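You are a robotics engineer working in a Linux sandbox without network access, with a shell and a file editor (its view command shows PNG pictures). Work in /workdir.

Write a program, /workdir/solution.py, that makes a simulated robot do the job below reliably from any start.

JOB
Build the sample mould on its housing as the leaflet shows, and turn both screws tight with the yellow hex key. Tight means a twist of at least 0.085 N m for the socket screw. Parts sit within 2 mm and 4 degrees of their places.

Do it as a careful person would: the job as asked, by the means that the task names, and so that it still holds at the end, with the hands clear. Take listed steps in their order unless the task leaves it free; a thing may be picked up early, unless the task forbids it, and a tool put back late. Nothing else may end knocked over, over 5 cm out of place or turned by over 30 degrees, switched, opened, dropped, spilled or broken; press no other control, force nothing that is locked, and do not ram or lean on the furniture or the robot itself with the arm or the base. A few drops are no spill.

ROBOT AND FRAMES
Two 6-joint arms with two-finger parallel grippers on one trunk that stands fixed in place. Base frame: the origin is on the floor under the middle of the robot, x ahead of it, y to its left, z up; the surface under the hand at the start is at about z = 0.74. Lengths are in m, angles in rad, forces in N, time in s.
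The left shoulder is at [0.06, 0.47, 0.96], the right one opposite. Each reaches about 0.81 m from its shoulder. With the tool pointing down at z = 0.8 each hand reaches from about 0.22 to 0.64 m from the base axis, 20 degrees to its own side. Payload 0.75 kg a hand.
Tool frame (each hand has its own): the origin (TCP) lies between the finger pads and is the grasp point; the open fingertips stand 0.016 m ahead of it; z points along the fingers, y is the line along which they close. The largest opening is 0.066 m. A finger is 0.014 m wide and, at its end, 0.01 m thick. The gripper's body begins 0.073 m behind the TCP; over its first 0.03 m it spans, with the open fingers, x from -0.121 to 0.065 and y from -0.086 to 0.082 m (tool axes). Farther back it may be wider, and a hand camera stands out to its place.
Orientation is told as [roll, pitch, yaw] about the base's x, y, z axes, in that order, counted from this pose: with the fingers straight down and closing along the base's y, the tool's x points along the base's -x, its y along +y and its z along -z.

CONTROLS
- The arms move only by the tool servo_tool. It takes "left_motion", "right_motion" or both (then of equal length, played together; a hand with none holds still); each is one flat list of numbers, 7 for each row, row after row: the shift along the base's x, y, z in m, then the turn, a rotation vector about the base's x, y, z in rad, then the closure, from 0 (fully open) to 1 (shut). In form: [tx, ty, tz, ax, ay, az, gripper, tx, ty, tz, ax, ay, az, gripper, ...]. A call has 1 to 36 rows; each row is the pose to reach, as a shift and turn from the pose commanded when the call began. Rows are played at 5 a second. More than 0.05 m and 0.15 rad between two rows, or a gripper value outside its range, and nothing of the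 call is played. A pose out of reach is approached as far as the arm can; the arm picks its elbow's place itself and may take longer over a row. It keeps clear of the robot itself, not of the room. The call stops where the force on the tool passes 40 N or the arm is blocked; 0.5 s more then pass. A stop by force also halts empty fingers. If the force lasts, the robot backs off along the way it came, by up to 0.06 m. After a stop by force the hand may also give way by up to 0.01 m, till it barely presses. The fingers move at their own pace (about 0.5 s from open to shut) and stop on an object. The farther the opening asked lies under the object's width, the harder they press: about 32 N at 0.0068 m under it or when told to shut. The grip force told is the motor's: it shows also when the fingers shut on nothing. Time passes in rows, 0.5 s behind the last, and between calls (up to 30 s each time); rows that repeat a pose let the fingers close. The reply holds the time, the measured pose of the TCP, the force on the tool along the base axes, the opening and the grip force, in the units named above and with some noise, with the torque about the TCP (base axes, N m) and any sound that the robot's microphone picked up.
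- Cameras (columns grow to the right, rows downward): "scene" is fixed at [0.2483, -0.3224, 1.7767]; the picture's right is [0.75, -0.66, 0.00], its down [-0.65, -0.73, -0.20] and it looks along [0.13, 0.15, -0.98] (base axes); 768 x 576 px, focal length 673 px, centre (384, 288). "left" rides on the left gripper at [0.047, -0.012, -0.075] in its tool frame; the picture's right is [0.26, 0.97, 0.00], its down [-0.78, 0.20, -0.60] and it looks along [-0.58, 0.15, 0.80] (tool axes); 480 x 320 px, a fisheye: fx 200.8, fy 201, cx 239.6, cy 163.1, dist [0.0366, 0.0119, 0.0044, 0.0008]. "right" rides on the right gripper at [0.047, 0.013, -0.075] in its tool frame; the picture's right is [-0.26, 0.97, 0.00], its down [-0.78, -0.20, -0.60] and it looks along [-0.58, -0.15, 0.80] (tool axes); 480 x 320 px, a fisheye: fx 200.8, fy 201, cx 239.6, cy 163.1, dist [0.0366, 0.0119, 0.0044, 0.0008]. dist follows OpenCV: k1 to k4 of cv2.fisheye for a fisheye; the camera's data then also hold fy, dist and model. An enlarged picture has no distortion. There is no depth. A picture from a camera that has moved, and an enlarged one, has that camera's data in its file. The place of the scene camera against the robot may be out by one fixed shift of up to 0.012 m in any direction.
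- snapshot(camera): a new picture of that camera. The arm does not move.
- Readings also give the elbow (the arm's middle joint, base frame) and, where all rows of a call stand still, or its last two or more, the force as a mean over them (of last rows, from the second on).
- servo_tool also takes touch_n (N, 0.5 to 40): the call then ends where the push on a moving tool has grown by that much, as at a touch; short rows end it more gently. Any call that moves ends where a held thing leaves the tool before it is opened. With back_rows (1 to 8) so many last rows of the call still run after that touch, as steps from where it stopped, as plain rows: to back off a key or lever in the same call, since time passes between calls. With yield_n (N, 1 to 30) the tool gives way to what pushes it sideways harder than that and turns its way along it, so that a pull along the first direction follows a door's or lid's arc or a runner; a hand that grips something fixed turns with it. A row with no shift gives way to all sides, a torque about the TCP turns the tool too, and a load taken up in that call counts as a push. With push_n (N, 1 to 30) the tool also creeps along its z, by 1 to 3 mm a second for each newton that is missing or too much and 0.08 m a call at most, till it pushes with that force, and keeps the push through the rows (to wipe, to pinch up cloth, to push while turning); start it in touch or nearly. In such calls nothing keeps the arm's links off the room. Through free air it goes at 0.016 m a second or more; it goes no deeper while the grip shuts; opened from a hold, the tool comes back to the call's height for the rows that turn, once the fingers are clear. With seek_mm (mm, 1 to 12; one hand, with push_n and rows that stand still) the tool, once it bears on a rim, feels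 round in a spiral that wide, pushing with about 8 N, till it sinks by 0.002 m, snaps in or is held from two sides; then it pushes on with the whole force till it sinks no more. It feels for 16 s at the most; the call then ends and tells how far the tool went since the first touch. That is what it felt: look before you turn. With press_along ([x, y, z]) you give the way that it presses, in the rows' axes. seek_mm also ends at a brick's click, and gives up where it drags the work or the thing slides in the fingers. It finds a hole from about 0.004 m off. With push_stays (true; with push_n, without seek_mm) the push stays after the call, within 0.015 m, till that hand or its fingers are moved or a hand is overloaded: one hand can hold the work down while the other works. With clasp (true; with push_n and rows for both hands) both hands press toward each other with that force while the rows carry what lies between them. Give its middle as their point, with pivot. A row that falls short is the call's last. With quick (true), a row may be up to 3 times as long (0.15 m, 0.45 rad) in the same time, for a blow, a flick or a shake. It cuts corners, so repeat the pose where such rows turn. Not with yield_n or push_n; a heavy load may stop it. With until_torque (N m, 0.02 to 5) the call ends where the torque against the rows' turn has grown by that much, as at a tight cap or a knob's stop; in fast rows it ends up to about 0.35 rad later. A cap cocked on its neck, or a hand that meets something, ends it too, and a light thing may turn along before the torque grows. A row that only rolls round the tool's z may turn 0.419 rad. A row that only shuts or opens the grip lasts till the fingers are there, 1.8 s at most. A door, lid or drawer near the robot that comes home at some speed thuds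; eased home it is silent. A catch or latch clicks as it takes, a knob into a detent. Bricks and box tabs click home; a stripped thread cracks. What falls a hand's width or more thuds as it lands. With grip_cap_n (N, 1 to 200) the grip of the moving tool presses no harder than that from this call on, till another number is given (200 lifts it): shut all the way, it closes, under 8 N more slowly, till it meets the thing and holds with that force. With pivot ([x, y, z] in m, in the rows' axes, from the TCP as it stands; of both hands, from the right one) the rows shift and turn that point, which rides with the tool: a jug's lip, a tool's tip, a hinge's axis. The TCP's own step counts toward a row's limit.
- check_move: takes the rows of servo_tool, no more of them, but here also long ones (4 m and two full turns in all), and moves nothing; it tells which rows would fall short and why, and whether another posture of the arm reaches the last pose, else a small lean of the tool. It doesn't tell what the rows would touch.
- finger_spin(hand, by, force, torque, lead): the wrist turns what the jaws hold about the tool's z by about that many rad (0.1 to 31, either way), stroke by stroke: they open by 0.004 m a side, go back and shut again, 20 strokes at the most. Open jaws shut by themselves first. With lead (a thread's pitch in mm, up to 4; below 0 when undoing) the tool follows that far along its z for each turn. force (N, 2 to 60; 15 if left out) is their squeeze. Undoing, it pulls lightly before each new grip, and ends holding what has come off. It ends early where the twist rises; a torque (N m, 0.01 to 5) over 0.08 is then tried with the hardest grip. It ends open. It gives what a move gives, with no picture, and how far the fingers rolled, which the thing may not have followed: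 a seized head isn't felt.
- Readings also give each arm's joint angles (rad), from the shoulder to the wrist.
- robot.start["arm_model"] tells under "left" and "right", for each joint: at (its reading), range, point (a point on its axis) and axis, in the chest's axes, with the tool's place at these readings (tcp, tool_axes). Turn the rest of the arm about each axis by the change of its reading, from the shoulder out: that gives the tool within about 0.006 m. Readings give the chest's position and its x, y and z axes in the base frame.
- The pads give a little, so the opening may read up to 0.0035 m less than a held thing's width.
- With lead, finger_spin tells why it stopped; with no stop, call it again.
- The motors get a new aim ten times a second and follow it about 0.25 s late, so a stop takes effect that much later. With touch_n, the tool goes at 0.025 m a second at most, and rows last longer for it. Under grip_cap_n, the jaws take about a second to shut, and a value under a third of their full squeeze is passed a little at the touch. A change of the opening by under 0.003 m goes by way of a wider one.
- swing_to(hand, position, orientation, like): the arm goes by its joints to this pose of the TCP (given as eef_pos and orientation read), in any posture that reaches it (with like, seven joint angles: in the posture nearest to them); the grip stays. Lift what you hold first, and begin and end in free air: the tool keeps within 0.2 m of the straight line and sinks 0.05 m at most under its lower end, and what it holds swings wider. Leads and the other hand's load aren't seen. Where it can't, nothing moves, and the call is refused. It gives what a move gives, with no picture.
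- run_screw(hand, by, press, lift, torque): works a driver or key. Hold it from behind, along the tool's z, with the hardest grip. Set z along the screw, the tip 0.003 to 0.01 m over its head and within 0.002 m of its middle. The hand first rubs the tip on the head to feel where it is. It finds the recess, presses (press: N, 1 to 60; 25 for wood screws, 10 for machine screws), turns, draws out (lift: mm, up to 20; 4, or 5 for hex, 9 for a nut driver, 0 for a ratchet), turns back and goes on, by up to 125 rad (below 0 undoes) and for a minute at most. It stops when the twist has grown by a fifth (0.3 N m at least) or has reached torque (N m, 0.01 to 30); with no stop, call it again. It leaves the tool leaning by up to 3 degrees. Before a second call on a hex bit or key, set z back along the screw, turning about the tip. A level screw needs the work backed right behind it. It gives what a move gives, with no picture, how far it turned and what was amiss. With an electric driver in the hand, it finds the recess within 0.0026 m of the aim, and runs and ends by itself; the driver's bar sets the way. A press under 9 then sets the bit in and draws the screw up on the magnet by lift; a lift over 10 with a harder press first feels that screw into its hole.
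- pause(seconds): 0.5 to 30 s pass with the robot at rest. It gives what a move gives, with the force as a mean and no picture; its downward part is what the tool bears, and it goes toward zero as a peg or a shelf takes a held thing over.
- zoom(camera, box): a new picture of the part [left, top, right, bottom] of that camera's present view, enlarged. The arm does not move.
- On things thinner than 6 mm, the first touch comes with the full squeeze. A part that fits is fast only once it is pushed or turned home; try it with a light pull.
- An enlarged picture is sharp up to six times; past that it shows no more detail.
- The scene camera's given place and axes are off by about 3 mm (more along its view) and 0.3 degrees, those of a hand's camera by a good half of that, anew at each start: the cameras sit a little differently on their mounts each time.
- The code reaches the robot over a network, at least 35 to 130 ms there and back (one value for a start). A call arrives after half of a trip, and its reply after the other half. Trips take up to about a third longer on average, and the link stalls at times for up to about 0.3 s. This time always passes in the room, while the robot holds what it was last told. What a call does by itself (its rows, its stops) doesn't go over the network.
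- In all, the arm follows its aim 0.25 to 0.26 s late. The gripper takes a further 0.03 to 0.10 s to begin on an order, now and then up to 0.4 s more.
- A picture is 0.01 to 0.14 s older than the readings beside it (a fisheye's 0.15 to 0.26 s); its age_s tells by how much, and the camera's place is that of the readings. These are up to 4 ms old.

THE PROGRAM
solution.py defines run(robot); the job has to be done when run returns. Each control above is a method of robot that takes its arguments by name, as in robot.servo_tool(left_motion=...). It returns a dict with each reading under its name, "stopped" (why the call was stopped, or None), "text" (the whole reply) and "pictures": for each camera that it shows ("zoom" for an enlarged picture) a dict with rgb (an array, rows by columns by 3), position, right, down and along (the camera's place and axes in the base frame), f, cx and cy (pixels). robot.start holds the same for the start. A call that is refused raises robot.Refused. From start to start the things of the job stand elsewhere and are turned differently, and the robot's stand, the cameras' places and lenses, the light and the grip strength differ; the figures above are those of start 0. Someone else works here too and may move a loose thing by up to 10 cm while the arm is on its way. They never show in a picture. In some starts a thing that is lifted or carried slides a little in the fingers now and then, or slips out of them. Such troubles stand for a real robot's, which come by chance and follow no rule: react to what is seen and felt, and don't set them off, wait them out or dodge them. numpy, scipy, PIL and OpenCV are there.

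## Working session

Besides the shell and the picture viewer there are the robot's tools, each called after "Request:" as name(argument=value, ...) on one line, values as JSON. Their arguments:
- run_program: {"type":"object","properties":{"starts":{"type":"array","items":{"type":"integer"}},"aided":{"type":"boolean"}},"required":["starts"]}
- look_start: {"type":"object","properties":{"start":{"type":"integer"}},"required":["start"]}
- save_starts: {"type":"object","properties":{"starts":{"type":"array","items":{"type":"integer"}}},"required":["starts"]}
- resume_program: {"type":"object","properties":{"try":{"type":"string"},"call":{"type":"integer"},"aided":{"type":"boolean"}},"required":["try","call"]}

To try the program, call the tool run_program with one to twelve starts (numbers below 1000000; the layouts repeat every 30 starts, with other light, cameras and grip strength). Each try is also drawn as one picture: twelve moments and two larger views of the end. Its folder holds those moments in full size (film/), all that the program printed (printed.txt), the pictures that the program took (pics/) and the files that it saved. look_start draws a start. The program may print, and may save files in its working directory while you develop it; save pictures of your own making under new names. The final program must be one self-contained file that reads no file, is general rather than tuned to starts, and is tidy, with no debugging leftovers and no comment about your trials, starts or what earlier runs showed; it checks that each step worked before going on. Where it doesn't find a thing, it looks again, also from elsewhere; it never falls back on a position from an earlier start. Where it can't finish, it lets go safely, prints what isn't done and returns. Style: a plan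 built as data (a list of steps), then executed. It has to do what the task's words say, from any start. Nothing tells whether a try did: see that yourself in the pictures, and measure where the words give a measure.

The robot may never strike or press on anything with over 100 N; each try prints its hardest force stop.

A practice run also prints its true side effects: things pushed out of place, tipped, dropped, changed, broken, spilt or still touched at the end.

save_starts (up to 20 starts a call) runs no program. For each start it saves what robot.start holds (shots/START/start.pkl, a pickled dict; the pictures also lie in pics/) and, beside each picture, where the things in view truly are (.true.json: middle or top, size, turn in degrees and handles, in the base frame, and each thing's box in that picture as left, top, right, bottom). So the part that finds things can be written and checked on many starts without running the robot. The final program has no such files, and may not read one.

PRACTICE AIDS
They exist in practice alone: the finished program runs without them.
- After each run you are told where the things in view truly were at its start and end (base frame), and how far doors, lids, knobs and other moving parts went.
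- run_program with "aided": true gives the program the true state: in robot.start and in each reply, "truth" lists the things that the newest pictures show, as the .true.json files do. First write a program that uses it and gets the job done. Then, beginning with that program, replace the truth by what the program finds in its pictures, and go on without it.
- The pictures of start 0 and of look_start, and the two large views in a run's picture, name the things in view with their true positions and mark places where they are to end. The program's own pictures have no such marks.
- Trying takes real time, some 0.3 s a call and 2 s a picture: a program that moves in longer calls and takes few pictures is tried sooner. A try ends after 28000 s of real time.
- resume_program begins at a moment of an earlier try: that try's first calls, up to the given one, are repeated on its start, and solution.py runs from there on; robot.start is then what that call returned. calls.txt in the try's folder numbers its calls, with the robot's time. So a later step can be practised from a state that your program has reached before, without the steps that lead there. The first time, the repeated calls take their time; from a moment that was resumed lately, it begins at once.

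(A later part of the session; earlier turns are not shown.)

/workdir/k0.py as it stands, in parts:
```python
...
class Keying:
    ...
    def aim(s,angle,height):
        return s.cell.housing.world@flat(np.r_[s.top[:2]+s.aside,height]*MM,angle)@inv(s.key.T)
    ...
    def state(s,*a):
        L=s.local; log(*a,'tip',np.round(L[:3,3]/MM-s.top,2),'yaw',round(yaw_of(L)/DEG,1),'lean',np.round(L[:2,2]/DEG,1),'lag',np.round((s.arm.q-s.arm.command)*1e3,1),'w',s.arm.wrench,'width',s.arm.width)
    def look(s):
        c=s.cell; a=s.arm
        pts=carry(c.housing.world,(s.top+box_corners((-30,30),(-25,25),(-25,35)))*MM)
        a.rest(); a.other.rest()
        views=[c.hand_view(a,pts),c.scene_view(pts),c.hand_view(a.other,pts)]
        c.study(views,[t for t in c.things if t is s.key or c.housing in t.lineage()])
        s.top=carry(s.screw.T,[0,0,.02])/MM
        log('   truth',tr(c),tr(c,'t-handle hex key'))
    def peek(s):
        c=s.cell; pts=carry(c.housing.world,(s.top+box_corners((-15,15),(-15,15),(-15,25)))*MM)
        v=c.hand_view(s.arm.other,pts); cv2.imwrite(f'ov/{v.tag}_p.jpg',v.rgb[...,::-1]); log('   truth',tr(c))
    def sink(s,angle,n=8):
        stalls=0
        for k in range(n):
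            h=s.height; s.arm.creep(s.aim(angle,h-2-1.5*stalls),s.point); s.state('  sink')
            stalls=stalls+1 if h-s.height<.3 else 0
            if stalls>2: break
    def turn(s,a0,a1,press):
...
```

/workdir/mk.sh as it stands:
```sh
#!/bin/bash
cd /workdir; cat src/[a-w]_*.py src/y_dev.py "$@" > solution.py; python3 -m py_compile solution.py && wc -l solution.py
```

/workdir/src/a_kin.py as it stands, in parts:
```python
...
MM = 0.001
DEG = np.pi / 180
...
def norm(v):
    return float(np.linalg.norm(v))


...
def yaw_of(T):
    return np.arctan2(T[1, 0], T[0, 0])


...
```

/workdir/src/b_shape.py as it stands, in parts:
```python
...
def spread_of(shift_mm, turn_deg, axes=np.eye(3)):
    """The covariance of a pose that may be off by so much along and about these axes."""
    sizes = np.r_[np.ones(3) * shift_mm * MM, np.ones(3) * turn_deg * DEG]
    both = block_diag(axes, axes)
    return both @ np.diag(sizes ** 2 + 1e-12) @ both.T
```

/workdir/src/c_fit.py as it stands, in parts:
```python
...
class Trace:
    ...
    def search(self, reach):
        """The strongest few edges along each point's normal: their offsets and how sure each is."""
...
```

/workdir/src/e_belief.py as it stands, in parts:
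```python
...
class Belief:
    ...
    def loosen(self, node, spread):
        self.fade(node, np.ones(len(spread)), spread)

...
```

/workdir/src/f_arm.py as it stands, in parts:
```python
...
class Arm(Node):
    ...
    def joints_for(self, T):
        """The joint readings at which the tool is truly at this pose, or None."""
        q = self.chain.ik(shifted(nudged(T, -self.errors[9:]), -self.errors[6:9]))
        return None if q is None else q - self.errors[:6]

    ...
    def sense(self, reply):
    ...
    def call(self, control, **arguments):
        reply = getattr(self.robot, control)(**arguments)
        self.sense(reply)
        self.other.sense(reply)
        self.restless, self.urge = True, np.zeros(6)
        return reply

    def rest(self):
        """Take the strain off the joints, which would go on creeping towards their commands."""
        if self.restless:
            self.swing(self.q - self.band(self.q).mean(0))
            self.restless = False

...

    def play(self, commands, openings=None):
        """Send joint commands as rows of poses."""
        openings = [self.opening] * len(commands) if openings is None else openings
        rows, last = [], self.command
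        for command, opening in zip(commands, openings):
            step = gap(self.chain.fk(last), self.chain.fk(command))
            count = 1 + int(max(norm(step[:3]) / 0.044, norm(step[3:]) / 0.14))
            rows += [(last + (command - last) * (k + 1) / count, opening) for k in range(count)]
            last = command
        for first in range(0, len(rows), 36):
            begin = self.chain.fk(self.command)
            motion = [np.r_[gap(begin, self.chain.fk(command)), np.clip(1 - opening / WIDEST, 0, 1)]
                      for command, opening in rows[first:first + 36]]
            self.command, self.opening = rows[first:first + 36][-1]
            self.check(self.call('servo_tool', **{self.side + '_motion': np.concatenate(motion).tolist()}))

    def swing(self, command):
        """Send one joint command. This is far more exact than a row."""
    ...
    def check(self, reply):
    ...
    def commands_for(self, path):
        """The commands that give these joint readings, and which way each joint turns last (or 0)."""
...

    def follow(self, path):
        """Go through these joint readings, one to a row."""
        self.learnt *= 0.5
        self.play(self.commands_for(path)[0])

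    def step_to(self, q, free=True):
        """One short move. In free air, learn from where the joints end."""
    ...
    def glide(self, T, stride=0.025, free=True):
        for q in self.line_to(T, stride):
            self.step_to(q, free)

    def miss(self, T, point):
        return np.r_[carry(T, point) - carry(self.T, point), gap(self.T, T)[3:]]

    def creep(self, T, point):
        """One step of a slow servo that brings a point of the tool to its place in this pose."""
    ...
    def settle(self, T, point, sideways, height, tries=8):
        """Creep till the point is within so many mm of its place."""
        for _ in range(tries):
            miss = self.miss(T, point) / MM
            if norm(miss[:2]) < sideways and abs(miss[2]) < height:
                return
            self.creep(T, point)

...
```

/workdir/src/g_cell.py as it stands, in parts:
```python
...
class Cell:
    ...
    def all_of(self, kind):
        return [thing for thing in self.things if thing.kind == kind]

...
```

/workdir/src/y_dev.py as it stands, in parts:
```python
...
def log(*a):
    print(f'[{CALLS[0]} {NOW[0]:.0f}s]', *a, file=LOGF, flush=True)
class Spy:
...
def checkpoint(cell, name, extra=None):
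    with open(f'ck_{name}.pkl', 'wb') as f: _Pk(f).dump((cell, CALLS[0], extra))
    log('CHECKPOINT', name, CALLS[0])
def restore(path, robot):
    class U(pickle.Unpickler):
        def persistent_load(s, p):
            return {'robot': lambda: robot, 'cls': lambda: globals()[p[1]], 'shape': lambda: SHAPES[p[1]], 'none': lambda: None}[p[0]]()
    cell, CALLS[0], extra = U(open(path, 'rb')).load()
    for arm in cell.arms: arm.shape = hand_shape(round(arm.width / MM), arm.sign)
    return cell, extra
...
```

```bash
cd /workdir; cut -c1-230 runs/022_start3/log.txt | tr -s ' '
```

```text
[325 0s] fit ['0323_r', '0324_s', '0325_l'] Q=0.66 cpu=0.6 housing:0.69/840 key:0.65/437 cavity :0.77/981 bush:0.43/691 screw:0.71/256 | 
[325 0s] truth [([0.503, -0.176, 0.844], -1.0, [0.834, 0.854]), ([0.5, -0.218, 0.835], 157.0, [0.825, 0.845])] [([0.501, -0.219, 0.898], 140.0, [0.846, 0.951])]
[325 0s] start tip [0.9 0.14 1.55] yaw -130.1 lean [-0.2 0.1] lag [-1. 26.2 4.6 -2.1 0.1 -2.1] w [ 0. -1. -1.7 0.13 -0.13 0.02] width 0.0149
[328 370s] settled tip [-0.13 -0.29 1.94] yaw -130.0 lean [-0.1 0.1] lag [ 1.2 4.6 14.7 1.9 -3.7 -2.2] w [-7.2 -3.6 0.3 -0.12 0.26 -0.02] width 0.0149
[329 370s] sink tip [-0.5 1.13 2.13] yaw -130.1 lean [-0.1 -0.1] lag [ 1.7 4. 11. -0.5 -2.9 -0.2] w [-3. 0.3 2.7 -0.14 0.23 -0.02] width 0.0149
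[330 371s] sink tip [-0.49 -0.19 -0.16] yaw -130.1 lean [-0.1 0.3] lag [-2.2 5.7 -0.2 3.5 1.1 -1.9] w [ 1.7 1.8 3.9 -0.01 0.09 0.04] width 0.0149
[331 372s] sink tip [-0.49 -0.29 -0.25] yaw -130.1 lean [-0.1 0.3] lag [ 1.9 0.6 8.8 1.4 -0.7 -0.4] w [-11.7 -6.4 0.5 0.08 -0.14 0. ] width 0.0149
[332 373s] sink tip [-0.37 -0.12 -0.34] yaw -130.1 lean [-0.3 0.3] lag [ 2.7 -0.7 8.4 -0.2 3.6 0.7] w [-14.9 -8.8 1.8 0.06 -0.09 -0.03] width 0.0149
[333 374s] sink tip [-0.49 0.11 -0.43] yaw -130.1 lean [-0.3 0.3] lag [ 2.3 -4.9 9.7 0.9 4.3 0.1] w [-19.3 -9.2 1.6 -0.01 0.03 0. ] width 0.0149
[334 374s] truth [([0.503, -0.176, 0.844], -1.0, [0.834, 0.854]), ([0.5, -0.218, 0.835], 157.0, [0.825, 0.845])]
[335 375s] turned tip [-0.8 0.28 -0.41] yaw -149.9 lean [0. 0.3] lag [ 1.6 6.9 3.4 -0.6 -1.4 -6.2] w [ 0.6 0.2 4.6 0.09 -0.13 0.04] width 0.0149
[336 375s] truth [([0.503, -0.176, 0.844], -1.0, [0.834, 0.854]), ([0.5, -0.218, 0.835], 137.0, [0.825, 0.845])]
[337 376s] turned tip [-0.82 0.52 -0.48] yaw -170.0 lean [-0. 0.2] lag [ 1.4 7.9 1.9 -0.8 -0.4 -5.4] w [ 6.1 3.4 10.3 -0.08 0.04 0.05] width 0.0149
[338 376s] truth [([0.503, -0.176, 0.844], -1.0, [0.834, 0.854]), ([0.5, -0.218, 0.835], 117.0, [0.825, 0.845])]
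[339 378s] turned tip [-0.55 0.75 -0.46] yaw 169.9 lean [-0.1 0.2] lag [ 1.6 8. 1.3 -1.9 0.2 -3.1] w [ 7.6 4. 10. -0.07 0.03 0.05] width 0.0149
[340 378s] truth [([0.503, -0.176, 0.844], -1.0, [0.834, 0.854]), ([0.5, -0.218, 0.835], 97.0, [0.825, 0.845])]
[341 380s] turned tip [ 0.37 1.01 -0.79] yaw 110.2 lean [-0.2 0. ] lag [ 1.4 5.6 -8.3 -4.7 6.6 -7.8] w [ 7. 3.6 12.9 -0.28 0.16 0.05] width 0.0149
[342 380s] truth [([0.503, -0.176, 0.844], -1.0, [0.834, 0.854]), ([0.5, -0.218, 0.835], 37.0, [0.825, 0.845])]
[343 383s] turned tip [ 0.62 0.73 -0.96] yaw 50.0 lean [-0.1 0. ] lag [ 0.5 3.9 -6.1 -4. 6.2 -5.4] w [ 8.1 4. 14.6 -0.37 0.28 0.04] width 0.0149
[344 383s] truth [([0.503, -0.176, 0.844], -1.0, [0.834, 0.854]), ([0.5, -0.218, 0.835], -23.0, [0.825, 0.845])]
[345 385s] turned tip [ 0.91 0.5 -1.24] yaw -10.1 lean [-0.3 -0.1] lag [-2.5 3.1 -4.4 -1.1 5.7 -1.8] w [11.7 6. 16. -0.39 0.64 0.03] width 0.0149
[346 385s] truth [([0.503, -0.176, 0.844], -1.0, [0.834, 0.854]), ([0.5, -0.218, 0.835], -83.0, [0.825, 0.845])]
[348 387s] lifted tip [ 0.62 -1.77 0.54] yaw -10.2 lean [-0.1 0.4] lag [ 1.4 49.3 16.3 -0.8 -5.8 4. ] w [-0.1 0.5 -7.5 0.07 -0.33 0.01] width 0.0149
[349 387s] truth [([0.503, -0.176, 0.844], -1.0, [0.834, 0.854]), ([0.5, -0.218, 0.835], -83.0, [0.825, 0.845])]
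[350 395s] back tip [ 0.22 -0.75 -1.52] yaw -130.1 lean [-0.2 0. ] lag [-1.1 46.9 4.1 0.6 -0.9 4.9] w [ 3.6 2.3 -7.2 0.16 -0.23 -0.02] width 0.0149
[354 395s] fit ['0352_r', '0353_s', '0354_l'] Q=0.64 cpu=1.4 housing:0.72/838 key:0.61/415 cavity :0.75/984 bush:0.41/684 screw:0.56/247 | left[0.8, -0.1, -0.7, 0.1, -0.0, -0.1]
[354 395s] truth [([0.503, -0.176, 0.844], -1.0, [0.834, 0.854]), ([0.5, -0.218, 0.835], -46.0, [0.825, 0.845])] [([0.5, -0.218, 0.895], 140.0, [0.843, 0.947])]
[362 404s] settled tip [ 0.56 -0.52 0.97] yaw -130.2 lean [-0.4 -0.2] lag [-3.6 30. 16.3 0.7 -2.5 -0.1] w [-2.2 -0.6 -3.5 -0.09 0.05 0.03] width 0.0149
[363 405s] sink tip [-0.97 0.5 1.13] yaw -130.2 lean [-0.2 -0.3] lag [-1.7 7.4 12.7 1.6 -1.4 0.9] w [-12.5 -7.5 -3.3 0.01 -0.09 0.02] width 0.0149
[364 406s] sink tip [-1.23 1.11 0.92] yaw -130.2 lean [-0.1 -0.4] lag [ 1.3 4. 1.5 2. -2.8 0.9] w [-2.7 -0.4 2.3 0.11 -0.17 -0.02] width 0.0149
[365 406s] sink tip [-0.73 0.31 -0.06] yaw -130.2 lean [-0.2 -0.2] lag [ 1.8 2.2 -1.4 1.5 2.1 1.7] w [ 1.1 0. 6.9 -0.09 0.23 -0.01] width 0.0149
[366 407s] sink tip [-0.73 0.41 -0.16] yaw -130.2 lean [-0.2 -0.2] lag [ 2.2 2.2 1.2 1.2 -1. 2.3] w [ 0.7 -0.2 7.4 -0.1 0.22 0. ] width 0.0149
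[367 408s] sink tip [-0.73 0.41 -0.16] yaw -130.2 lean [-0.2 -0.2] lag [ 2.4 -1.5 2.8 1.2 -0.1 2.8] w [ 2.5 1.7 10.9 -0.2 0.38 0.01] width 0.0149
[368 409s] sink tip [-0.89 0.62 -0.18] yaw -130.2 lean [-0.1 -0.2] lag [ 2.2 -6.7 8.2 2. -1.6 2.6] w [-7.8 -2.9 7.1 -0.17 0.29 0.02] width 0.0149
[369 409s] truth [([0.502, -0.176, 0.844], -1.0, [0.834, 0.854]), ([0.5, -0.218, 0.835], -46.0, [0.825, 0.845])]
[370 410s] turned tip [ 0.36 -1.17 -1.2 ] yaw -150.2 lean [-0.1 0.3] lag [ 1.9 3. 13.4 -2. -4.9 -1.9] w [-13.1 -8.2 -2.2 0.13 -0.36 0.03] width 0.0149
[371 410s] truth [([0.502, -0.176, 0.844], -1.0, [0.834, 0.854]), ([0.5, -0.218, 0.835], -56.0, [0.825, 0.845])]
[372 412s] turned tip [-0.1 -0.33 -1.39] yaw -169.9 lean [0.1 0.1] lag [ 0.9 0.8 14.3 -0.3 -7.9 -8.4] w [ 1. 1.3 7.4 -0.09 0.07 0.02] width 0.0149
[373 412s] truth [([0.502, -0.176, 0.844], -1.0, [0.834, 0.854]), ([0.5, -0.218, 0.835], -72.0, [0.825, 0.845])]
[374 413s] turned tip [ 0.05 -0.33 -1.38] yaw 170.3 lean [0.1 0.2] lag [ 0.3 2.6 10.5 0.3 -3.9 -11.4] w [ 0.6 2.2 6.2 -0.05 0.05 0.03] width 0.0149
[375 413s] truth [([0.502, -0.176, 0.844], -1.0, [0.834, 0.854]), ([0.5, -0.218, 0.835], -91.0, [0.825, 0.845])]
[376 416s] turned tip [ 0.78 0.18 -1.68] yaw 110.1 lean [-0.2 0. ] lag [ 1.7 2.6 -3.3 -5. 5.2 -5.7] w [-0.6 -0.3 8.8 -0.15 -0.07 0.04] width 0.0149
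[377 416s] truth [([0.502, -0.176, 0.844], -1.0, [0.834, 0.854]), ([0.5, -0.218, 0.835], -151.0, [0.825, 0.845])]
[378 418s] turned tip [ 1.3 0.51 -1.57] yaw 49.9 lean [-0.1 0.1] lag [-1.1 2.8 -5.1 -2.3 7.3 -6.5] w [13.4 7.2 15.6 -0.48 0.45 0.07] width 0.0149
[379 418s] truth [([0.502, -0.176, 0.844], -1.0, [0.834, 0.854]), ([0.5, -0.218, 0.834], 149.0, [0.824, 0.844])]
[380 421s] turned tip [ 0.99 -0.06 -2.14] yaw -9.8 lean [-0.3 0. ] lag [-2.5 2.3 -2. -0.5 5.1 -6.8] w [12.1 6. 16.4 -0.42 0.64 0.02] width 0.0149
[381 421s] truth [([0.502, -0.176, 0.844], -1.0, [0.834, 0.854]), ([0.5, -0.218, 0.834], 89.0, [0.824, 0.844])]
[383 423s] lifted tip [ 0.43 -1.99 1.44] yaw -10.3 lean [-0.2 0.4] lag [ 2.4 47.3 16.6 -1.5 -5. 1.1] w [-1.3 0.3 -8.1 0.06 -0.27 -0.05] width 0.0149
[384 423s] truth [([0.502, -0.176, 0.844], -1.0, [0.834, 0.854]), ([0.5, -0.218, 0.834], 89.0, [0.824, 0.844])]
[385 430s] back tip [ 0.56 -1.73 -0.59] yaw -130.2 lean [-0.4 0.1] lag [ 0.1 45.8 5.9 -0.8 1. 7.7] w [14.3 7.1 -0.6 0.01 0.17 -0.01] width 0.0149
[389 431s] fit ['0387_r', '0388_s', '0389_l'] Q=0.61 cpu=1.3 housing:0.70/815 key:0.62/409 cavity :0.69/994 bush:0.40/680 screw:0.50/222 | right[-0.1, -1.1, 0.5, -0.2, 0.2, 0.0]
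[389 431s] truth [([0.502, -0.176, 0.844], -1.0, [0.834, 0.854]), ([0.5, -0.218, 0.834], 92.0, [0.824, 0.844])] [([0.498, -0.218, 0.896], 140.0, [0.844, 0.949])]
```

```bash
cd /workdir; sed -i "s/v.rgb\[...,::-1\])/v.rgb[...,::-1].astype(np.uint8))/" k0.py; cat > e15.py <<'E'
def run(robot):
    cell,(a0,)=restore('/workdir/runs/021_start3/ck_k.pkl',Spy(robot)); L,R=cell.arms
    try:
        for a in cell.arms: a.sense(robot.start)
        screw=[t for t in cell.all_of('screw') if t.T[0,3]>0][0]
        cell.things=[t for t in cell.things if t.kind!='screw' or t is screw]
        cell.belief.loosen(cell.all_of('bush')[0],spread_of((1,1,.1),(.1,.1,2))); cell.belief.loosen(screw,spread_of((.5,.5,1),1))
        K=Keying(cell,R,screw); K.coax=True
        K.look(); K.state('start'); a0+=40*DEG; top=K.top[2]
        for stroke in range(9):
            R.glide(K.aim(yaw_of(K.local),K.height+(5 if stroke else 2)),free=False); R.rest(); K.state('lifted')
            c=R.command.copy(); c[5]=R.joints_for(K.aim(a0,K.height))[5]; R.swing(c); K.state('back')
            if stroke in (3,5,6,7): cell.belief.loosen(screw,spread_of((.2,.2,2),.3)); K.look()
            R.settle(K.aim(a0,top+2),K.point,.35,1.5); K.state('settled')
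            K.sink(a0)
            a=a0
            for d in ((80,)*4 if stroke<5 else (40,)*8):
                K.turn(a,a-d*DEG,4); a-=d*DEG; K.state('turned')
                if stroke>=5: K.peek()
                if R.q[5]-R.command[5]<-.05: break
            if stroke<5: K.peek()
            top=K.height
            if R.q[5]-R.command[5]<-.05: break
        checkpoint(cell,'t')
    except Trouble as e:
        log('TROUBLE',e); print('TROUBLE',e)
E
./mk.sh k0.py e15.py
```

```text
1775 solution.py
```

Request:
resume_program(try="021_start3", call=322, aided=true)

```text
start 3: the program ran to its end; ended at 668 s after 269 calls; force stops 0; side effects: md key is still touched; picture: runs/023_start3/film.png
truly, at the start (base frame, m): ejector plate middle [0.391, 0.129, 0.745], turned 139.0 degrees; retainer plate middle [0.605, 0.188, 0.745], turned -52.0 degrees; core plate middle [0.564, 0.032, 0.75], turned 70.0 degrees; core insert middle [0.329, -0.195, 0.748], turned 43.0 degrees; cavity plate middle [0.477, -0.447, 0.75], turned -103.0 degrees; sprue bush middle [0.268, -0.494, 0.753], turned -156.0 degrees; ejector pin middle [0.33, 0.005, 0.78], turned -90.0 degrees; return spring middle [0.43, 0.231, 0.754], turned 92.0 degrees; ejector pin middle [0.33, -0.032, 0.78], turned -90.0 degrees; return spring middle [0.372, -0.271, 0.754], turned 146.0 degrees; socket screw middle [0.28, -0.163, 0.75], turned 79.0 degrees; socket screw middle [0.392, -0.306, 0.75], turned -14.0 degrees; t-handle hex key middle [0.42, -0.58, 0.796], turned -90.0 degrees
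truly, at the end (base frame, m): ejector plate middle [0.391, 0.129, 0.745], turned 139.0 degrees; retainer plate middle [0.605, 0.188, 0.745], turned -52.0 degrees; core plate middle [0.564, 0.032, 0.75], turned 70.0 degrees; core insert middle [0.329, -0.195, 0.748], turned 43.0 degrees; cavity plate middle [0.5, -0.2, 0.816], turned -90.0 degrees; sprue bush middle [0.5, -0.199, 0.828], turned 90.0 degrees; ejector pin middle [0.33, 0.005, 0.78], turned -90.0 degrees; ejector pin middle [0.33, -0.032, 0.78], turned -90.0 degrees; return spring middle [0.372, -0.271, 0.754], turned 146.0 degrees; socket screw middle [0.503, -0.176, 0.844], turned -1.0 degrees; socket screw middle [0.5, -0.218, 0.833], turned 41.0 degrees; t-handle hex key middle [0.503, -0.224, 0.886], turned -140.0 degrees; leaflet middle [0.807, -0.214, 0.873], turned -97.0 degrees
```

```bash
cd /workdir; cat > kl.py <<'E'
import sys,re
L=open(f'/workdir/runs/{sys.argv[1]}/log.txt').read().split('\n'); lo=int(sys.argv[2]) if len(sys.argv)>2 else 0; hi=int(sys.argv[3]) if len(sys.argv)>3 else 1e9
out=''
for i,l in enumerate(L):
    m=re.match(r'\[(\d+) ',l)
    if not m or not lo<=int(m.group(1))<=hi: continue
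    if 'sink' in l and i+1<len(L) and 'sink' in L[i+1]: continue
    l=re.sub(' +',' ',l)
    if 'truth' in l:
        t=re.findall(r'\(\[([^\]]*)\], ([-\d.]+), \[([^\]]*)\]\)',l); out+='  T '+' '.join(f"{x[1]}/{x[2].split(',')[0]}" for x in t[1:]); continue
    if ' fit ' in l: l=re.sub(r"\['.*?\]",'',l)[:170]
    m=re.search(r' w \[(.*?)\] width (.*)',l)
    if m: w=m.group(1).split(); l=l[:m.start()]+f' tz {w[5]} g {m.group(2)[3:]}'
    out+='\n'+l
print(out)
E
python3 kl.py 023_start3
```

```text
[325 0s] fit  Q=0.73 cpu=0.8 housing:0.70/843 key:0.64/437 cavity :0.77/984 bush:0.74/688 screw:0.74/258 | bush[0.4, 0.8, -0.0, -0.1, 0.0, -0.1]  T 157.0/0.825 140.0/0.846
[325 0s] start tip [0.86 0.13 1.68] yaw -130.0 lean [-0.2 0.1] lag [-0.9 26.2 4.6 -1.7 -0.8 -2.1] tz 0.01 g 146
[327 369s] lifted tip [ 0.2 -1.7 2.98] yaw -130.0 lean [-0.1 0.3] lag [-0.5 24.5 6.5 -0.9 -2.9 -1.8] tz 0.01 g 146
[328 370s] back tip [ 1.59 -3.47 3.09] yaw -90.2 lean [-0.6 0.9] lag [ 0.1 25.7 4.3 -1. 2.2 6.6] tz -0.03 g 146
[332 373s] settled tip [ 0.14 -0.12 2.64] yaw -90.0 lean [-0.4 0.7] lag [ 0.1 5.3 12.9 0.6 -0.8 -2.2] tz 0.04 g 146
[337 378s] sink tip [-0.27 0.66 0.64] yaw -90.0 lean [-0.4 0.6] lag [-1.3 -6. 5.9 0.8 2.3 -2.8] tz 0. g 146
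[338 380s] turned tip [0.54 1.52 0.25] yaw -170.3 lean [-0.1 0.2] lag [-0.3 7.6 1.8 -3.2 -1. -1.2] tz 0.05 g 146
[339 383s] turned tip [ 0.28 0.89 -0.74] yaw 110.2 lean [0.1 0. ] lag [ -0.7 2.7 -2.9 -0.7 1.6 -10.4] tz 0.07 g 146
[340 386s] turned tip [ 0.94 0.59 -1.09] yaw 30.2 lean [-0.1 0.1] lag [ -4.9 2.5 -4.7 -4. 5.8 -10.4] tz 0.05 g 146
[341 389s] turned tip [ 0.34 0.12 -1.43] yaw -49.7 lean [-0.3 -0. ] lag [-1.7 2.7 9.9 -0.2 6.4 -7.2] tz 0. g 146  T -155.0/0.825
[345 392s] lifted tip [ 1.53 -0.88 1.68] yaw -50.0 lean [-0.3 0.4] lag [-1.1 24.7 5.4 -1. -1.7 -2.3] tz 0.03 g 146
[346 397s] back tip [ 7.24 -3.22 -8.07] yaw -90.6 lean [-1. 1.4] lag [-6.1 38.8 14.8 -9.8 -0.7 3.4] tz 0. g 146
[354 403s] settled tip [ 0.22 -0.26 1.83] yaw -90.1 lean [-0.8 0.5] lag [-1. 6.3 11.7 0.5 0.1 -0.8] tz 0. g 146
[362 410s] sink tip [-0.16 -0.16 -1.24] yaw -90.2 lean [-1. 0.9] lag [ 2. -7. 12.6 0.9 2.9 2.7] tz -0.01 g 146
[363 413s] turned tip [ 0.14 1.12 -1.36] yaw -169.9 lean [-0. 0.2] lag [-0.6 7.4 1.1 -0.6 0.7 -9.5] tz 0.04 g 147
[364 416s] turned tip [ 0.43 0.21 -1.81] yaw 110.1 lean [-0.1 0.2] lag [ 0.6 4.8 -8.3 -2.2 9.2 -8.8] tz 0.03 g 146
[365 419s] turned tip [ 0.07 0.19 -2.17] yaw 29.9 lean [-0.3 0.2] lag [ -2.7 7.2 -12.6 -4.5 12.7 -2.2] tz 0.03 g 146
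[366 422s] turned tip [-0.35 0.84 -2.36] yaw -49.5 lean [-0.1 -0.1] lag [ -2.3 3.4 8.2 1.7 4.9 -12.3] tz 0.06 g 147  T -109.0/0.824
[370 424s] lifted tip [ 1.2 -0.57 1.57] yaw -49.6 lean [-0.2 0.3] lag [-0.5 25.2 2.5 -3.1 0.2 -0.2] tz 0.03 g 146
[371 429s] back tip [ 7.54 1.34 -9.04] yaw -90.7 lean [-1. 0.7] lag [ -7.3 41. 11.6 -17.7 -10.7 3.9] tz -0.04 g 146
[379 436s] settled tip [-1.54 -0.1 1.29] yaw -90.0 lean [-1.8 -0.4] lag [ 3.1 5. 0.6 1. -0.9 -1.1] tz 0.04 g 147
[385 441s] sink tip [ 0.17 0.4 -1.46] yaw -90.2 lean [-2. -0.2] lag [-1. -7.6 13.4 -2.2 3.2 2.1] tz 0.01 g 147
[386 444s] turned tip [ 1.85 0.46 -5.3 ] yaw -170.1 lean [-0.4 0.5] lag [-1.2 12.3 5.4 -3.7 -1.4 -6.9] tz 0.07 g 146
[387 446s] turned tip [ 0.65 -0.92 -5.6 ] yaw 109.6 lean [-0.2 0.3] lag [ 1.2 3.4 -6.5 -1.9 11.4 0.4] tz 0.04 g 146
[388 449s] turned tip [-0.3 0.16 -5.9 ] yaw 30.0 lean [-0.1 0.1] lag [-2.8 4.4 -8.1 -3.2 8.1 -5. ] tz 0.03 g 146
[389 452s] turned tip [-0.06 0.39 -5.86] yaw -49.7 lean [-0.1 -0.2] lag [-1.9 -0.4 13.8 0.9 1.7 -8.2] tz 0.02 g 146  T -75.0/0.823
[393 455s] lifted tip [ 0.98 -1.14 -1.53] yaw -50.0 lean [-0.2 0.3] lag [-1.9 23.8 7.7 1.4 -4.6 -1.6] tz 0.02 g 146
[394 460s] back tip [ 7.53 1.65 -10.73] yaw -90.5 lean [-1.1 0.6] lag [ -8.7 41.9 8.1 -15.3 -8.8 3.1] tz 0. g 146
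[398 460s] fit  Q=0.61 cpu=1.5 housing:0.64/795 key:0.52/527 cavity :0.61/1068 bush:0.61/756 screw:0.72/187 | right[0.2, -1.1, 0.3, -0.3, 0.2, -0.0] screw[0.1, 0.2, -2.7,  T -76.0/0.823 179.0/0.833
[406 469s] settled tip [ 5.15 2.46 -0.92] yaw -90.3 lean [-2.7 -0.5] lag [-16.8 17. 20.1 -15.8 -0.1 -2. ] tz 0.05 g 147
[414 476s] sink tip [ 5.86 2.59 -8.66] yaw -90.4 lean [-3.7 -0.6] lag [-20. 4.3 7.4 -15.7 0.8 -4.8] tz -0.01 g 147
[415 479s] turned tip [ 7.19 1.79 -8.38] yaw -170.1 lean [-0.5 0.2] lag [ -5.9 3.1 8. -13.4 2.7 -10.4] tz 0.05 g 147
[416 482s] turned tip [ 6.9 2.69 -8.69] yaw 109.6 lean [-0.7 -0. ] lag [ -5.9 2.3 -4.5 -14.2 9.1 -4.3] tz 0.1 g 146
[417 485s] turned tip [ 7.66 3.19 -8.58] yaw 29.6 lean [-0.7 -0. ] lag [ -8.6 2.1 -5.6 -12.7 10.4 -7.2] tz 0.09 g 147
[418 488s] turned tip [ 6.16 4.27 -8.55] yaw -49.9 lean [-0.7 -0.3] lag [-10.4 3.8 6.8 -9.5 7.3 -11. ] tz -0.02 g 146  T -16.0/0.823
[422 490s] lifted tip [ 6.76 1.49 -6.88] yaw -50.5 lean [-1. 0.2] lag [-0.4 23.6 7.9 -0.8 -4.1 -1.7] tz -0.01 g 146
[423 495s] back tip [ 11.52 1.81 -16.03] yaw -90.8 lean [-1.9 0.9] lag [ -3.1 45. 2.9 -15.3 0.5 7.6] tz 0.04 g 146
[431 502s] settled tip [ 3.64 5.47 -3.37] yaw -90.4 lean [-3.2 -1.2] lag [-16.8 7.4 -3.4 -19.4 -2.8 -1.3] tz -0.02 g 147
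[434 504s] sink tip [ 4.46 3.54 -3.29] yaw -90.4 lean [-3.5 -1.1] lag [-19.6 1.4 0.9 -15.3 0.6 -3.1] tz -0.04 g 147
[435 508s] turned tip [ 6.49 0.6 -8.37] yaw -170.4 lean [-1. 0.5] lag [ -3.8 11.3 11.4 -13.1 -0.8 -2.5] tz 0. g 147
[436 510s] turned tip [ 6.25 3.04 -8.8 ] yaw 109.7 lean [-0.7 0. ] lag [ -6.1 5.6 -9.8 -12.5 12. -6.7] tz 0.1 g 146
[437 513s] turned tip [ 8.19 3.91 -8.75] yaw 29.9 lean [-0.8 -0.1] lag [ -7.9 3.4 -7.6 -16.6 11.1 -10.8] tz 0.06 g 147
[438 516s] turned tip [ 6.96 3.28 -8.71] yaw -49.9 lean [-0.9 -0.3] lag [ -9.3 0.7 12.1 -12. 6.5 -9.4] tz 0.01 g 146  T 3.0/0.823
[442 519s] lifted tip [ 7.18 1.94 -4.58] yaw -50.9 lean [-1. -0.1] lag [ 0.2 25.4 4.8 -1.5 -1. 4.1] tz -0.02 g 146
[443 524s] back tip [ 11.19 2.39 -14.49] yaw -90.8 lean [-1.7 0.6] lag [ -3.6 46.1 3.5 -12.1 -1.9 6.6] tz 0.03 g 146
[447 524s] fit  Q=0.66 cpu=1.0 housing:0.68/824 key:0.54/500 cavity :0.67/1079 bush:0.67/753 screw:0.73/213 | left[-0.2, -0.9, 0.6, -0.2, -0.1, 0.1]  T 3.0/0.823 179.0/0.827
[455 533s] settled tip [ 4.77 4.05 -5.01] yaw -90.5 lean [-2.8 -0.7] lag [-19.3 5.3 17.3 -15.5 1.3 -6. ] tz 0.01 g 147
[463 539s] sink tip [ 4.85 4.18 -8.84] yaw -90.4 lean [-3.5 -1. ] lag [-19.2 -5.9 -4.4 -16.8 5.8 -3.3] tz 0.04 g 147
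[464 541s] turned tip [ 5.74 4.16 -9. ] yaw -130.2 lean [-0.8 -0.2] lag [-5.1 7.5 0.9 -8.3 1. -8.3] tz 0.01 g 147  T 3.0/0.823
[466 543s] turned tip [ 5.96 3.49 -8.95] yaw -170.3 lean [-0.6 -0.1] lag [ -6.7 5.1 4.4 -11.6 0.5 -6.8] tz 0.03 g 147  T 3.0/0.823
[468 545s] turned tip [ 6.47 3.39 -9.17] yaw 149.7 lean [-0.7 -0.1] lag [ -6.6 4.1 7.1 -13. -1. -7.3] tz 0.06 g 146  T 3.0/0.823
[470 547s] turned tip [ 6.38 4.72 -9.22] yaw 109.9 lean [-0.6 -0.3] lag [ -6.8 4.6 -9.4 -14.7 7.3 -9.4] tz 0.08 g 146  T 4.0/0.823
[472 549s] turned tip [ 7.05 5. -9.14] yaw 70.0 lean [-0.8 -0.4] lag [ -6.3 4.8 -10. -17.8 8.3 -10.2] tz 0.1 g 147  T 4.0/0.823
[474 551s] turned tip [ 7.19 4.79 -9.18] yaw 29.9 lean [-0.7 -0.3] lag [-12.4 3.4 -7.2 -16.7 6.5 -9.1] tz 0.1 g 147  T 14.0/0.823
[476 553s] turned tip [ 6.88 4.73 -9.25] yaw -10.3 lean [-0.9 -0.5] lag [ -9.7 3.7 -7.6 -13.6 6.4 -2.1] tz 0.05 g 146  T 14.0/0.823
[478 555s] turned tip [ 6.02 4.52 -9.27] yaw -50.2 lean [-0.7 -0.3] lag [-10.5 4.2 6.2 -9.4 6.8 -6.3] tz 0.02 g 146  T 15.0/0.823
[482 558s] lifted tip [ 7.32 2.28 -7. ] yaw -50.9 lean [-1. 0.1] lag [-1. 25.6 3.9 0.5 1.3 -2.4] tz 0.02 g 146
[483 563s] back tip [ 11.41 1.43 -16.69] yaw -90.6 lean [-1.7 0.9] lag [-4. 44.1 5.5 -9.4 1.7 3.1] tz -0.03 g 146
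[487 564s] fit  Q=0.67 cpu=1.6 housing:0.68/828 key:0.59/521 cavity :0.67/1062 bush:0.70/754 screw:0.73/213 | left[0.6, -0.0, -0.6, 0.1, 0.0, -0.1]  T 7.0/0.823 179.0/0.825
[495 573s] settled tip [ 4.93 3.83 -4.17] yaw -90.7 lean [-3.3 -1. ] lag [-19.4 3.1 0.1 -15.1 0.3 -0.1] tz -0.01 g 147
[502 578s] sink tip [ 5.63 3.25 -9.27] yaw -90.5 lean [-4. -0.9] lag [-20.2 -8.3 13.3 -15.7 5. -3.9] tz 0.02 g 147
[503 580s] turned tip [ 5.54 5.61 -9.09] yaw -130.2 lean [-0.8 -0.3] lag [ -3.6 10.3 -4.5 -12.7 1.8 -7.4] tz 0.05 g 15  T 8.0/0.823
[505 582s] turned tip [ 5.98 4.1 -9.06] yaw -170.4 lean [-0.6 -0. ] lag [ -6.3 8.2 -0.7 -13.3 3.4 -4.6] tz 0.08 g 145  T 8.0/0.823
[507 584s] turned tip [ 6.44 3.67 -9.18] yaw 149.7 lean [-0.5 0. ] lag [ -8.3 5.7 4. -10.4 1. -9.7] tz 0.04 g 145  T 8.0/0.823
[509 586s] turned tip [ 6.36 4.77 -9.51] yaw 109.8 lean [-0.6 -0.4] lag [ -6.5 3.3 -6.2 -15.1 3.9 -7.2] tz 0.13 g 145  T 8.0/0.823
[511 588s] turned tip [ 6.74 4.8 -9.53] yaw 69.9 lean [-0.7 -0.5] lag [ -5.3 0.9 -3.1 -18.3 1.9 -7.4] tz 0.12 g 146  T 8.0/0.823
[513 590s] turned tip [ 7.26 4.2 -9.36] yaw 29.9 lean [-0.8 -0.2] lag [-12.2 3.1 -7.5 -16.3 8.8 -10. ] tz 0.11 g 146  T 9.0/0.823
[515 592s] turned tip [ 6.98 4.45 -9.28] yaw -10.1 lean [-0.7 -0.3] lag [-12.4 2.6 -6.2 -8.8 6.3 -9.8] tz 0.07 g 145  T 9.0/0.823
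[517 594s] turned tip [ 5.91 4.28 -9.33] yaw -50.2 lean [-0.8 -0.4] lag [ -8.6 3.2 -6.8 -11.8 5.5 -4. ] tz 0.02 g 145  T 9.0/0.823
[521 597s] lifted tip [ 6.57 2.28 -6.28] yaw -50.6 lean [-1. -0.1] lag [-0.7 24.1 6.5 0.9 -1.7 -2.3] tz 0.01 g 145
[522 602s] back tip [ 11.6 3.34 -15.17] yaw -90.5 lean [-1.8 0.5] lag [ -5.2 43.3 4.1 -12.5 -1. 2. ] tz -0.04 g 145
[526 603s] fit  Q=0.65 cpu=1.5 housing:0.69/835 key:0.32/470 cavity :0.68/1016 bush:0.72/755 screw:0.75/213 | right[-0.1, 1.2, 0.5, 0.7, 0.3, -0.1]  T 5.0/0.823 179.0/0.824
[534 612s] settled tip [ 8.15 3.8 -5.94] yaw -91.0 lean [-2.7 -0.8] lag [-21.7 7.3 18. -16. 6.4 -0.1] tz 0. g 15
[542 618s] sink tip [ 9.16 3.74 -16.34] yaw -91.0 lean [-4.2 -0.2] lag [-22.1 -5.1 13.2 -18.1 6.9 1.8] tz -0.02 g 15
[543 620s] turned tip [ 7.4 4.79 -15.71] yaw -130.1 lean [-1.2 -0.2] lag [ -6.1 4.1 5.3 -12.8 -1.8 -9. ] tz 0.03 g 15  T 5.0/0.823
[545 622s] turned tip [ 6.57 4.41 -15.91] yaw -170.5 lean [-0.7 -0. ] lag [ -8.4 6.7 2.8 -12. -0. -5.4] tz 0.02 g 149  T 5.0/0.823
[547 624s] turned tip [ 7.36 4.3 -15.78] yaw 149.7 lean [-0.9 -0.2] lag [ -6.8 4.7 4.9 -16.8 0.2 -5.1] tz 0.02 g 147  T 5.0/0.823
[549 626s] turned tip [ 8.94 5.53 -16.31] yaw 110.1 lean [-0.9 -0.2] lag [-10.2 6.2 -10.5 -17.9 9.7 -15.5] tz 0.11 g 148  T 5.0/0.823
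[551 628s] turned tip [ 11.7 5.95 -16.12] yaw 69.9 lean [-1. -0.3] lag [-13.7 2.9 -7.2 -20.8 10.6 -14.4] tz 0.16 g 148  T 5.0/0.823
[553 630s] turned tip [ 11.7 3.96 -16.3 ] yaw 29.9 lean [-1.3 0. ] lag [-16.4 3.9 -7.7 -21.9 16.5 -11.6] tz 0.12 g 152  T 5.0/0.823
[555 632s] turned tip [ 7.57 2.02 -16.75] yaw -10.2 lean [-1. -0.] lag [ -9.7 1.3 -2.3 -11.2 10.2 -4.1] tz 0.06 g 149  T 5.0/0.823
[557 634s] turned tip [ 7.27 4.02 -16.94] yaw -49.9 lean [-0.9 -0.2] lag [-10.6 4.6 6.3 -12. 10.1 -10.3] tz -0.02 g 149  T 5.0/0.823
[561 636s] lifted tip [ 7.37 2.29 -13.73] yaw -50.4 lean [-0.9 0.1] lag [-1.2 24.4 5.3 0.5 1.2 -2.6] tz 0.04 g 149
[562 641s] back tip [ 6.68 9.61 -8.47] yaw -90.7 lean [-0.6 -1.3] lag [ -2.2 20.9 -6.3 -12.5 -5. 7.4] tz -0.04 g 149
[570 648s] settled tip [ 6.2 7.1 -8.82] yaw -90.9 lean [-2.2 -2.1] lag [-20.6 -8.5 -13.4 -18.1 -4.4 -2.1] tz 0.07 g 15
[575 652s] sink tip [ 6.41 4.08 -8.85] yaw -90.6 lean [-2.9 -2.3] lag [-20.3 -1.5 9.7 -17.6 2.2 -1.8] tz 0. g 15
[576 654s] turned tip [ 8.01 1.96 -8.86] yaw -130.0 lean [-0.9 -0. ] lag [ -6.2 -0.3 14. -9. -0.4 -10.9] tz 0.06 g 15  T 5.0/0.823
[578 656s] turned tip [ 9.41 -0.04 -8.81] yaw -170.2 lean [-1. 0.5] lag [ -8.3 0.1 13.2 -13. 8.4 -10.5] tz 0.08 g 15  T 6.0/0.823
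[580 658s] turned tip [ 8.3 -0.12 -9.05] yaw 149.8 lean [-0.9 0.5] lag [ -7.1 0.7 13.2 -11.6 6.6 -9.8] tz 0.1 g 149  T 15.0/0.823
[582 660s] turned tip [ 6.93 2.77 -9.04] yaw 109.6 lean [-0.6 -0. ] lag [ -7.4 1.9 -4.9 -11.9 9.8 -6.3] tz 0.08 g 149  T 28.0/0.823
[584 662s] turned tip [ 7.33 3.21 -9.15] yaw 69.8 lean [-0.8 -0.1] lag [ -6.2 4.2 -8.4 -15.9 12.3 -7.3] tz 0.11 g 15  T 28.0/0.823
[586 664s] turned tip [ 7.9 3.16 -9.07] yaw 30.0 lean [-0.9 -0. ] lag [-12.1 3.9 -8.6 -16.6 13.8 -11.7] tz 0.14 g 15  T 33.0/0.823
[588 666s] turned tip [ 7.31 3.84 -9.16] yaw -10.1 lean [-0.9 -0.2] lag [-10.8 5.2 -10.1 -11.6 12.1 -8.6] tz 0.09 g 15  T 33.0/0.823
[590 668s] turned tip [ 6.34 4.52 -8.98] yaw -49.9 lean [-0.7 -0.3] lag [-11. 5. 4.3 -9.3 9.3 -12.8] tz 0.02 g 149  T 41.0/0.823
[591 668s] CHECKPOINT t 591
```

```bash
cd /workdir; python3 - <<'E'
p='src/f_arm.py'; s=open(p).read()
s=s.replace("def play(self, commands, openings=None):","def play(self, commands, openings=None, **stops):")
s=s.replace("""            self.check(self.call('servo_tool', **{self.side + '_motion': np.concatenate(motion).tolist()}))
""","""            self.check(self.call('servo_tool', **{self.side + '_motion': np.concatenate(motion).tolist()}, **stops))
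""")
s=s.replace("""    def follow(self, path):
        \"\"\"Go through these joint readings, one to a row.\"\"\"
        self.learnt *= 0.5
        self.play(self.commands_for(path)[0])""","""    def follow(self, path, **stops):
        \"\"\"Go through these joint readings, one to a row.\"\"\"
        self.learnt *= 0.5
        self.play(self.commands_for(path)[0], **stops)""")
open(p,'w').write(s)
E
cat > k1.py <<'E'
class K2(Keying):
    def arc(s,a0,a1,h,step=.11):
        n=int(abs(a1-a0)/step)+2
        return [s.arm.joints_for(s.aim(a,h)) for a in np.linspace(a0,a1,n)[1:]]
    def rewind(s,a1,a0,top):
        arm=s.arm
        for k in range(4):
            if s.height>top+3: break
            arm.step_to(arm.joints_for(s.aim(a1,top+5+k)),free=False)
        s.state('lifted')
        arm.follow(s.arc(a1,a0,top+5.5,.13)); s.state('back')
    def sink2(s,a,top):
        arm=s.arm; stalls=0; hs=[]
        for k in range(14):
            h=s.height; astray=norm(arm.miss(s.aim(a,h),s.point)[:2])/MM-.25-.04*k
            step=min(2.5,h-top+1-1.5*astray) if h>top+.5 and not stalls else 2.5+1.5*stalls
            arm.creep(s.aim(a,h-step),s.point); hs.append((round(s.height-top,1),round(astray+.25+.04*k,1)))
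            stalls=stalls+1 if step>2 and h-s.height<.3 else 0
            if stalls>(2 if s.height>top+.8 else 1) or s.height<top-2.5: break
        log('  ',' '.join(f'{a}({b})' for a,b in hs)); s.state('sunk')
E
cat > e15.py <<'E'
def run(robot):
    cell,(a0,)=restore('/workdir/runs/021_start3/ck_k.pkl',Spy(robot)); L,R=cell.arms
    try:
        for a in cell.arms: a.sense(robot.start)
        screw=[t for t in cell.all_of('screw') if t.T[0,3]>0][0]
        cell.things=[t for t in cell.things if t.kind!='screw' or t is screw]
        cell.belief.loosen(cell.all_of('bush')[0],spread_of((1,1,.1),(.1,.1,2))); cell.belief.loosen(screw,spread_of((.5,.5,1),1))
        K=K2(cell,R,screw)
        K.look(); K.state('start'); a=a0; a0+=40*DEG; top=K.top[2]; turned=0
        for stroke in range(9):
            K.rewind(a,a0,top-turned/6.283)
            K.sink2(a0,top-turned/6.283)
            a=a0
            for d in ((320,) if stroke<6 else (20,)*16):
                if stroke==5: d=150
                R.follow(K.arc(a,a-d*DEG,K.height-3)); a-=d*DEG; turned=min(turned+d*DEG,5.7*6.283); K.state('turned')
                if stroke<6 or R.q[5]-R.command[5]<-.02: K.peek()
                if R.q[5]-R.command[5]<-.04: break
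            if stroke==5: checkpoint(cell,'t',(a,a0,top,turned))
            if R.q[5]-R.command[5]<-.04: break
        K.peek()
    except Trouble as e:
        log('TROUBLE',e); print('TROUBLE',e)
E
./mk.sh k0.py k1.py e15.py
```

```text
1792 solution.py
```

Request:
resume_program(try="021_start3", call=322, aided=true)

```text
start 3: the program ran to its end; ended at 630 s after 150 calls; force stops 0; side effects: md key is still touched; picture: runs/024_start3/film.png
truly, at the start (base frame, m): ejector plate middle [0.391, 0.129, 0.745], turned 139.0 degrees; retainer plate middle [0.605, 0.188, 0.745], turned -52.0 degrees; core plate middle [0.564, 0.032, 0.75], turned 70.0 degrees; core insert middle [0.329, -0.195, 0.748], turned 43.0 degrees; cavity plate middle [0.477, -0.447, 0.75], turned -103.0 degrees; sprue bush middle [0.268, -0.494, 0.753], turned -156.0 degrees; ejector pin middle [0.33, 0.005, 0.78], turned -90.0 degrees; return spring middle [0.43, 0.231, 0.754], turned 92.0 degrees; ejector pin middle [0.33, -0.032, 0.78], turned -90.0 degrees; return spring middle [0.372, -0.271, 0.754], turned 146.0 degrees; socket screw middle [0.28, -0.163, 0.75], turned 79.0 degrees; socket screw middle [0.392, -0.306, 0.75], turned -14.0 degrees; t-handle hex key middle [0.42, -0.58, 0.796], turned -90.0 degrees
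truly, at the end (base frame, m): ejector plate middle [0.391, 0.129, 0.745], turned 139.0 degrees; retainer plate middle [0.605, 0.188, 0.745], turned -52.0 degrees; core plate middle [0.564, 0.032, 0.75], turned 70.0 degrees; core insert middle [0.329, -0.195, 0.748], turned 43.0 degrees; cavity plate middle [0.5, -0.2, 0.816], turned -90.0 degrees; sprue bush middle [0.5, -0.2, 0.828], turned 90.0 degrees; ejector pin middle [0.33, 0.005, 0.78], turned -90.0 degrees; ejector pin middle [0.33, -0.032, 0.78], turned -90.0 degrees; return spring middle [0.372, -0.271, 0.754], turned 146.0 degrees; socket screw middle [0.503, -0.177, 0.844], turned -1.0 degrees; socket screw middle [0.5, -0.218, 0.832], turned -134.0 degrees; t-handle hex key middle [0.501, -0.217, 0.89], turned -140.0 degrees; leaflet middle [0.807, -0.214, 0.873], turned -97.0 degrees
```

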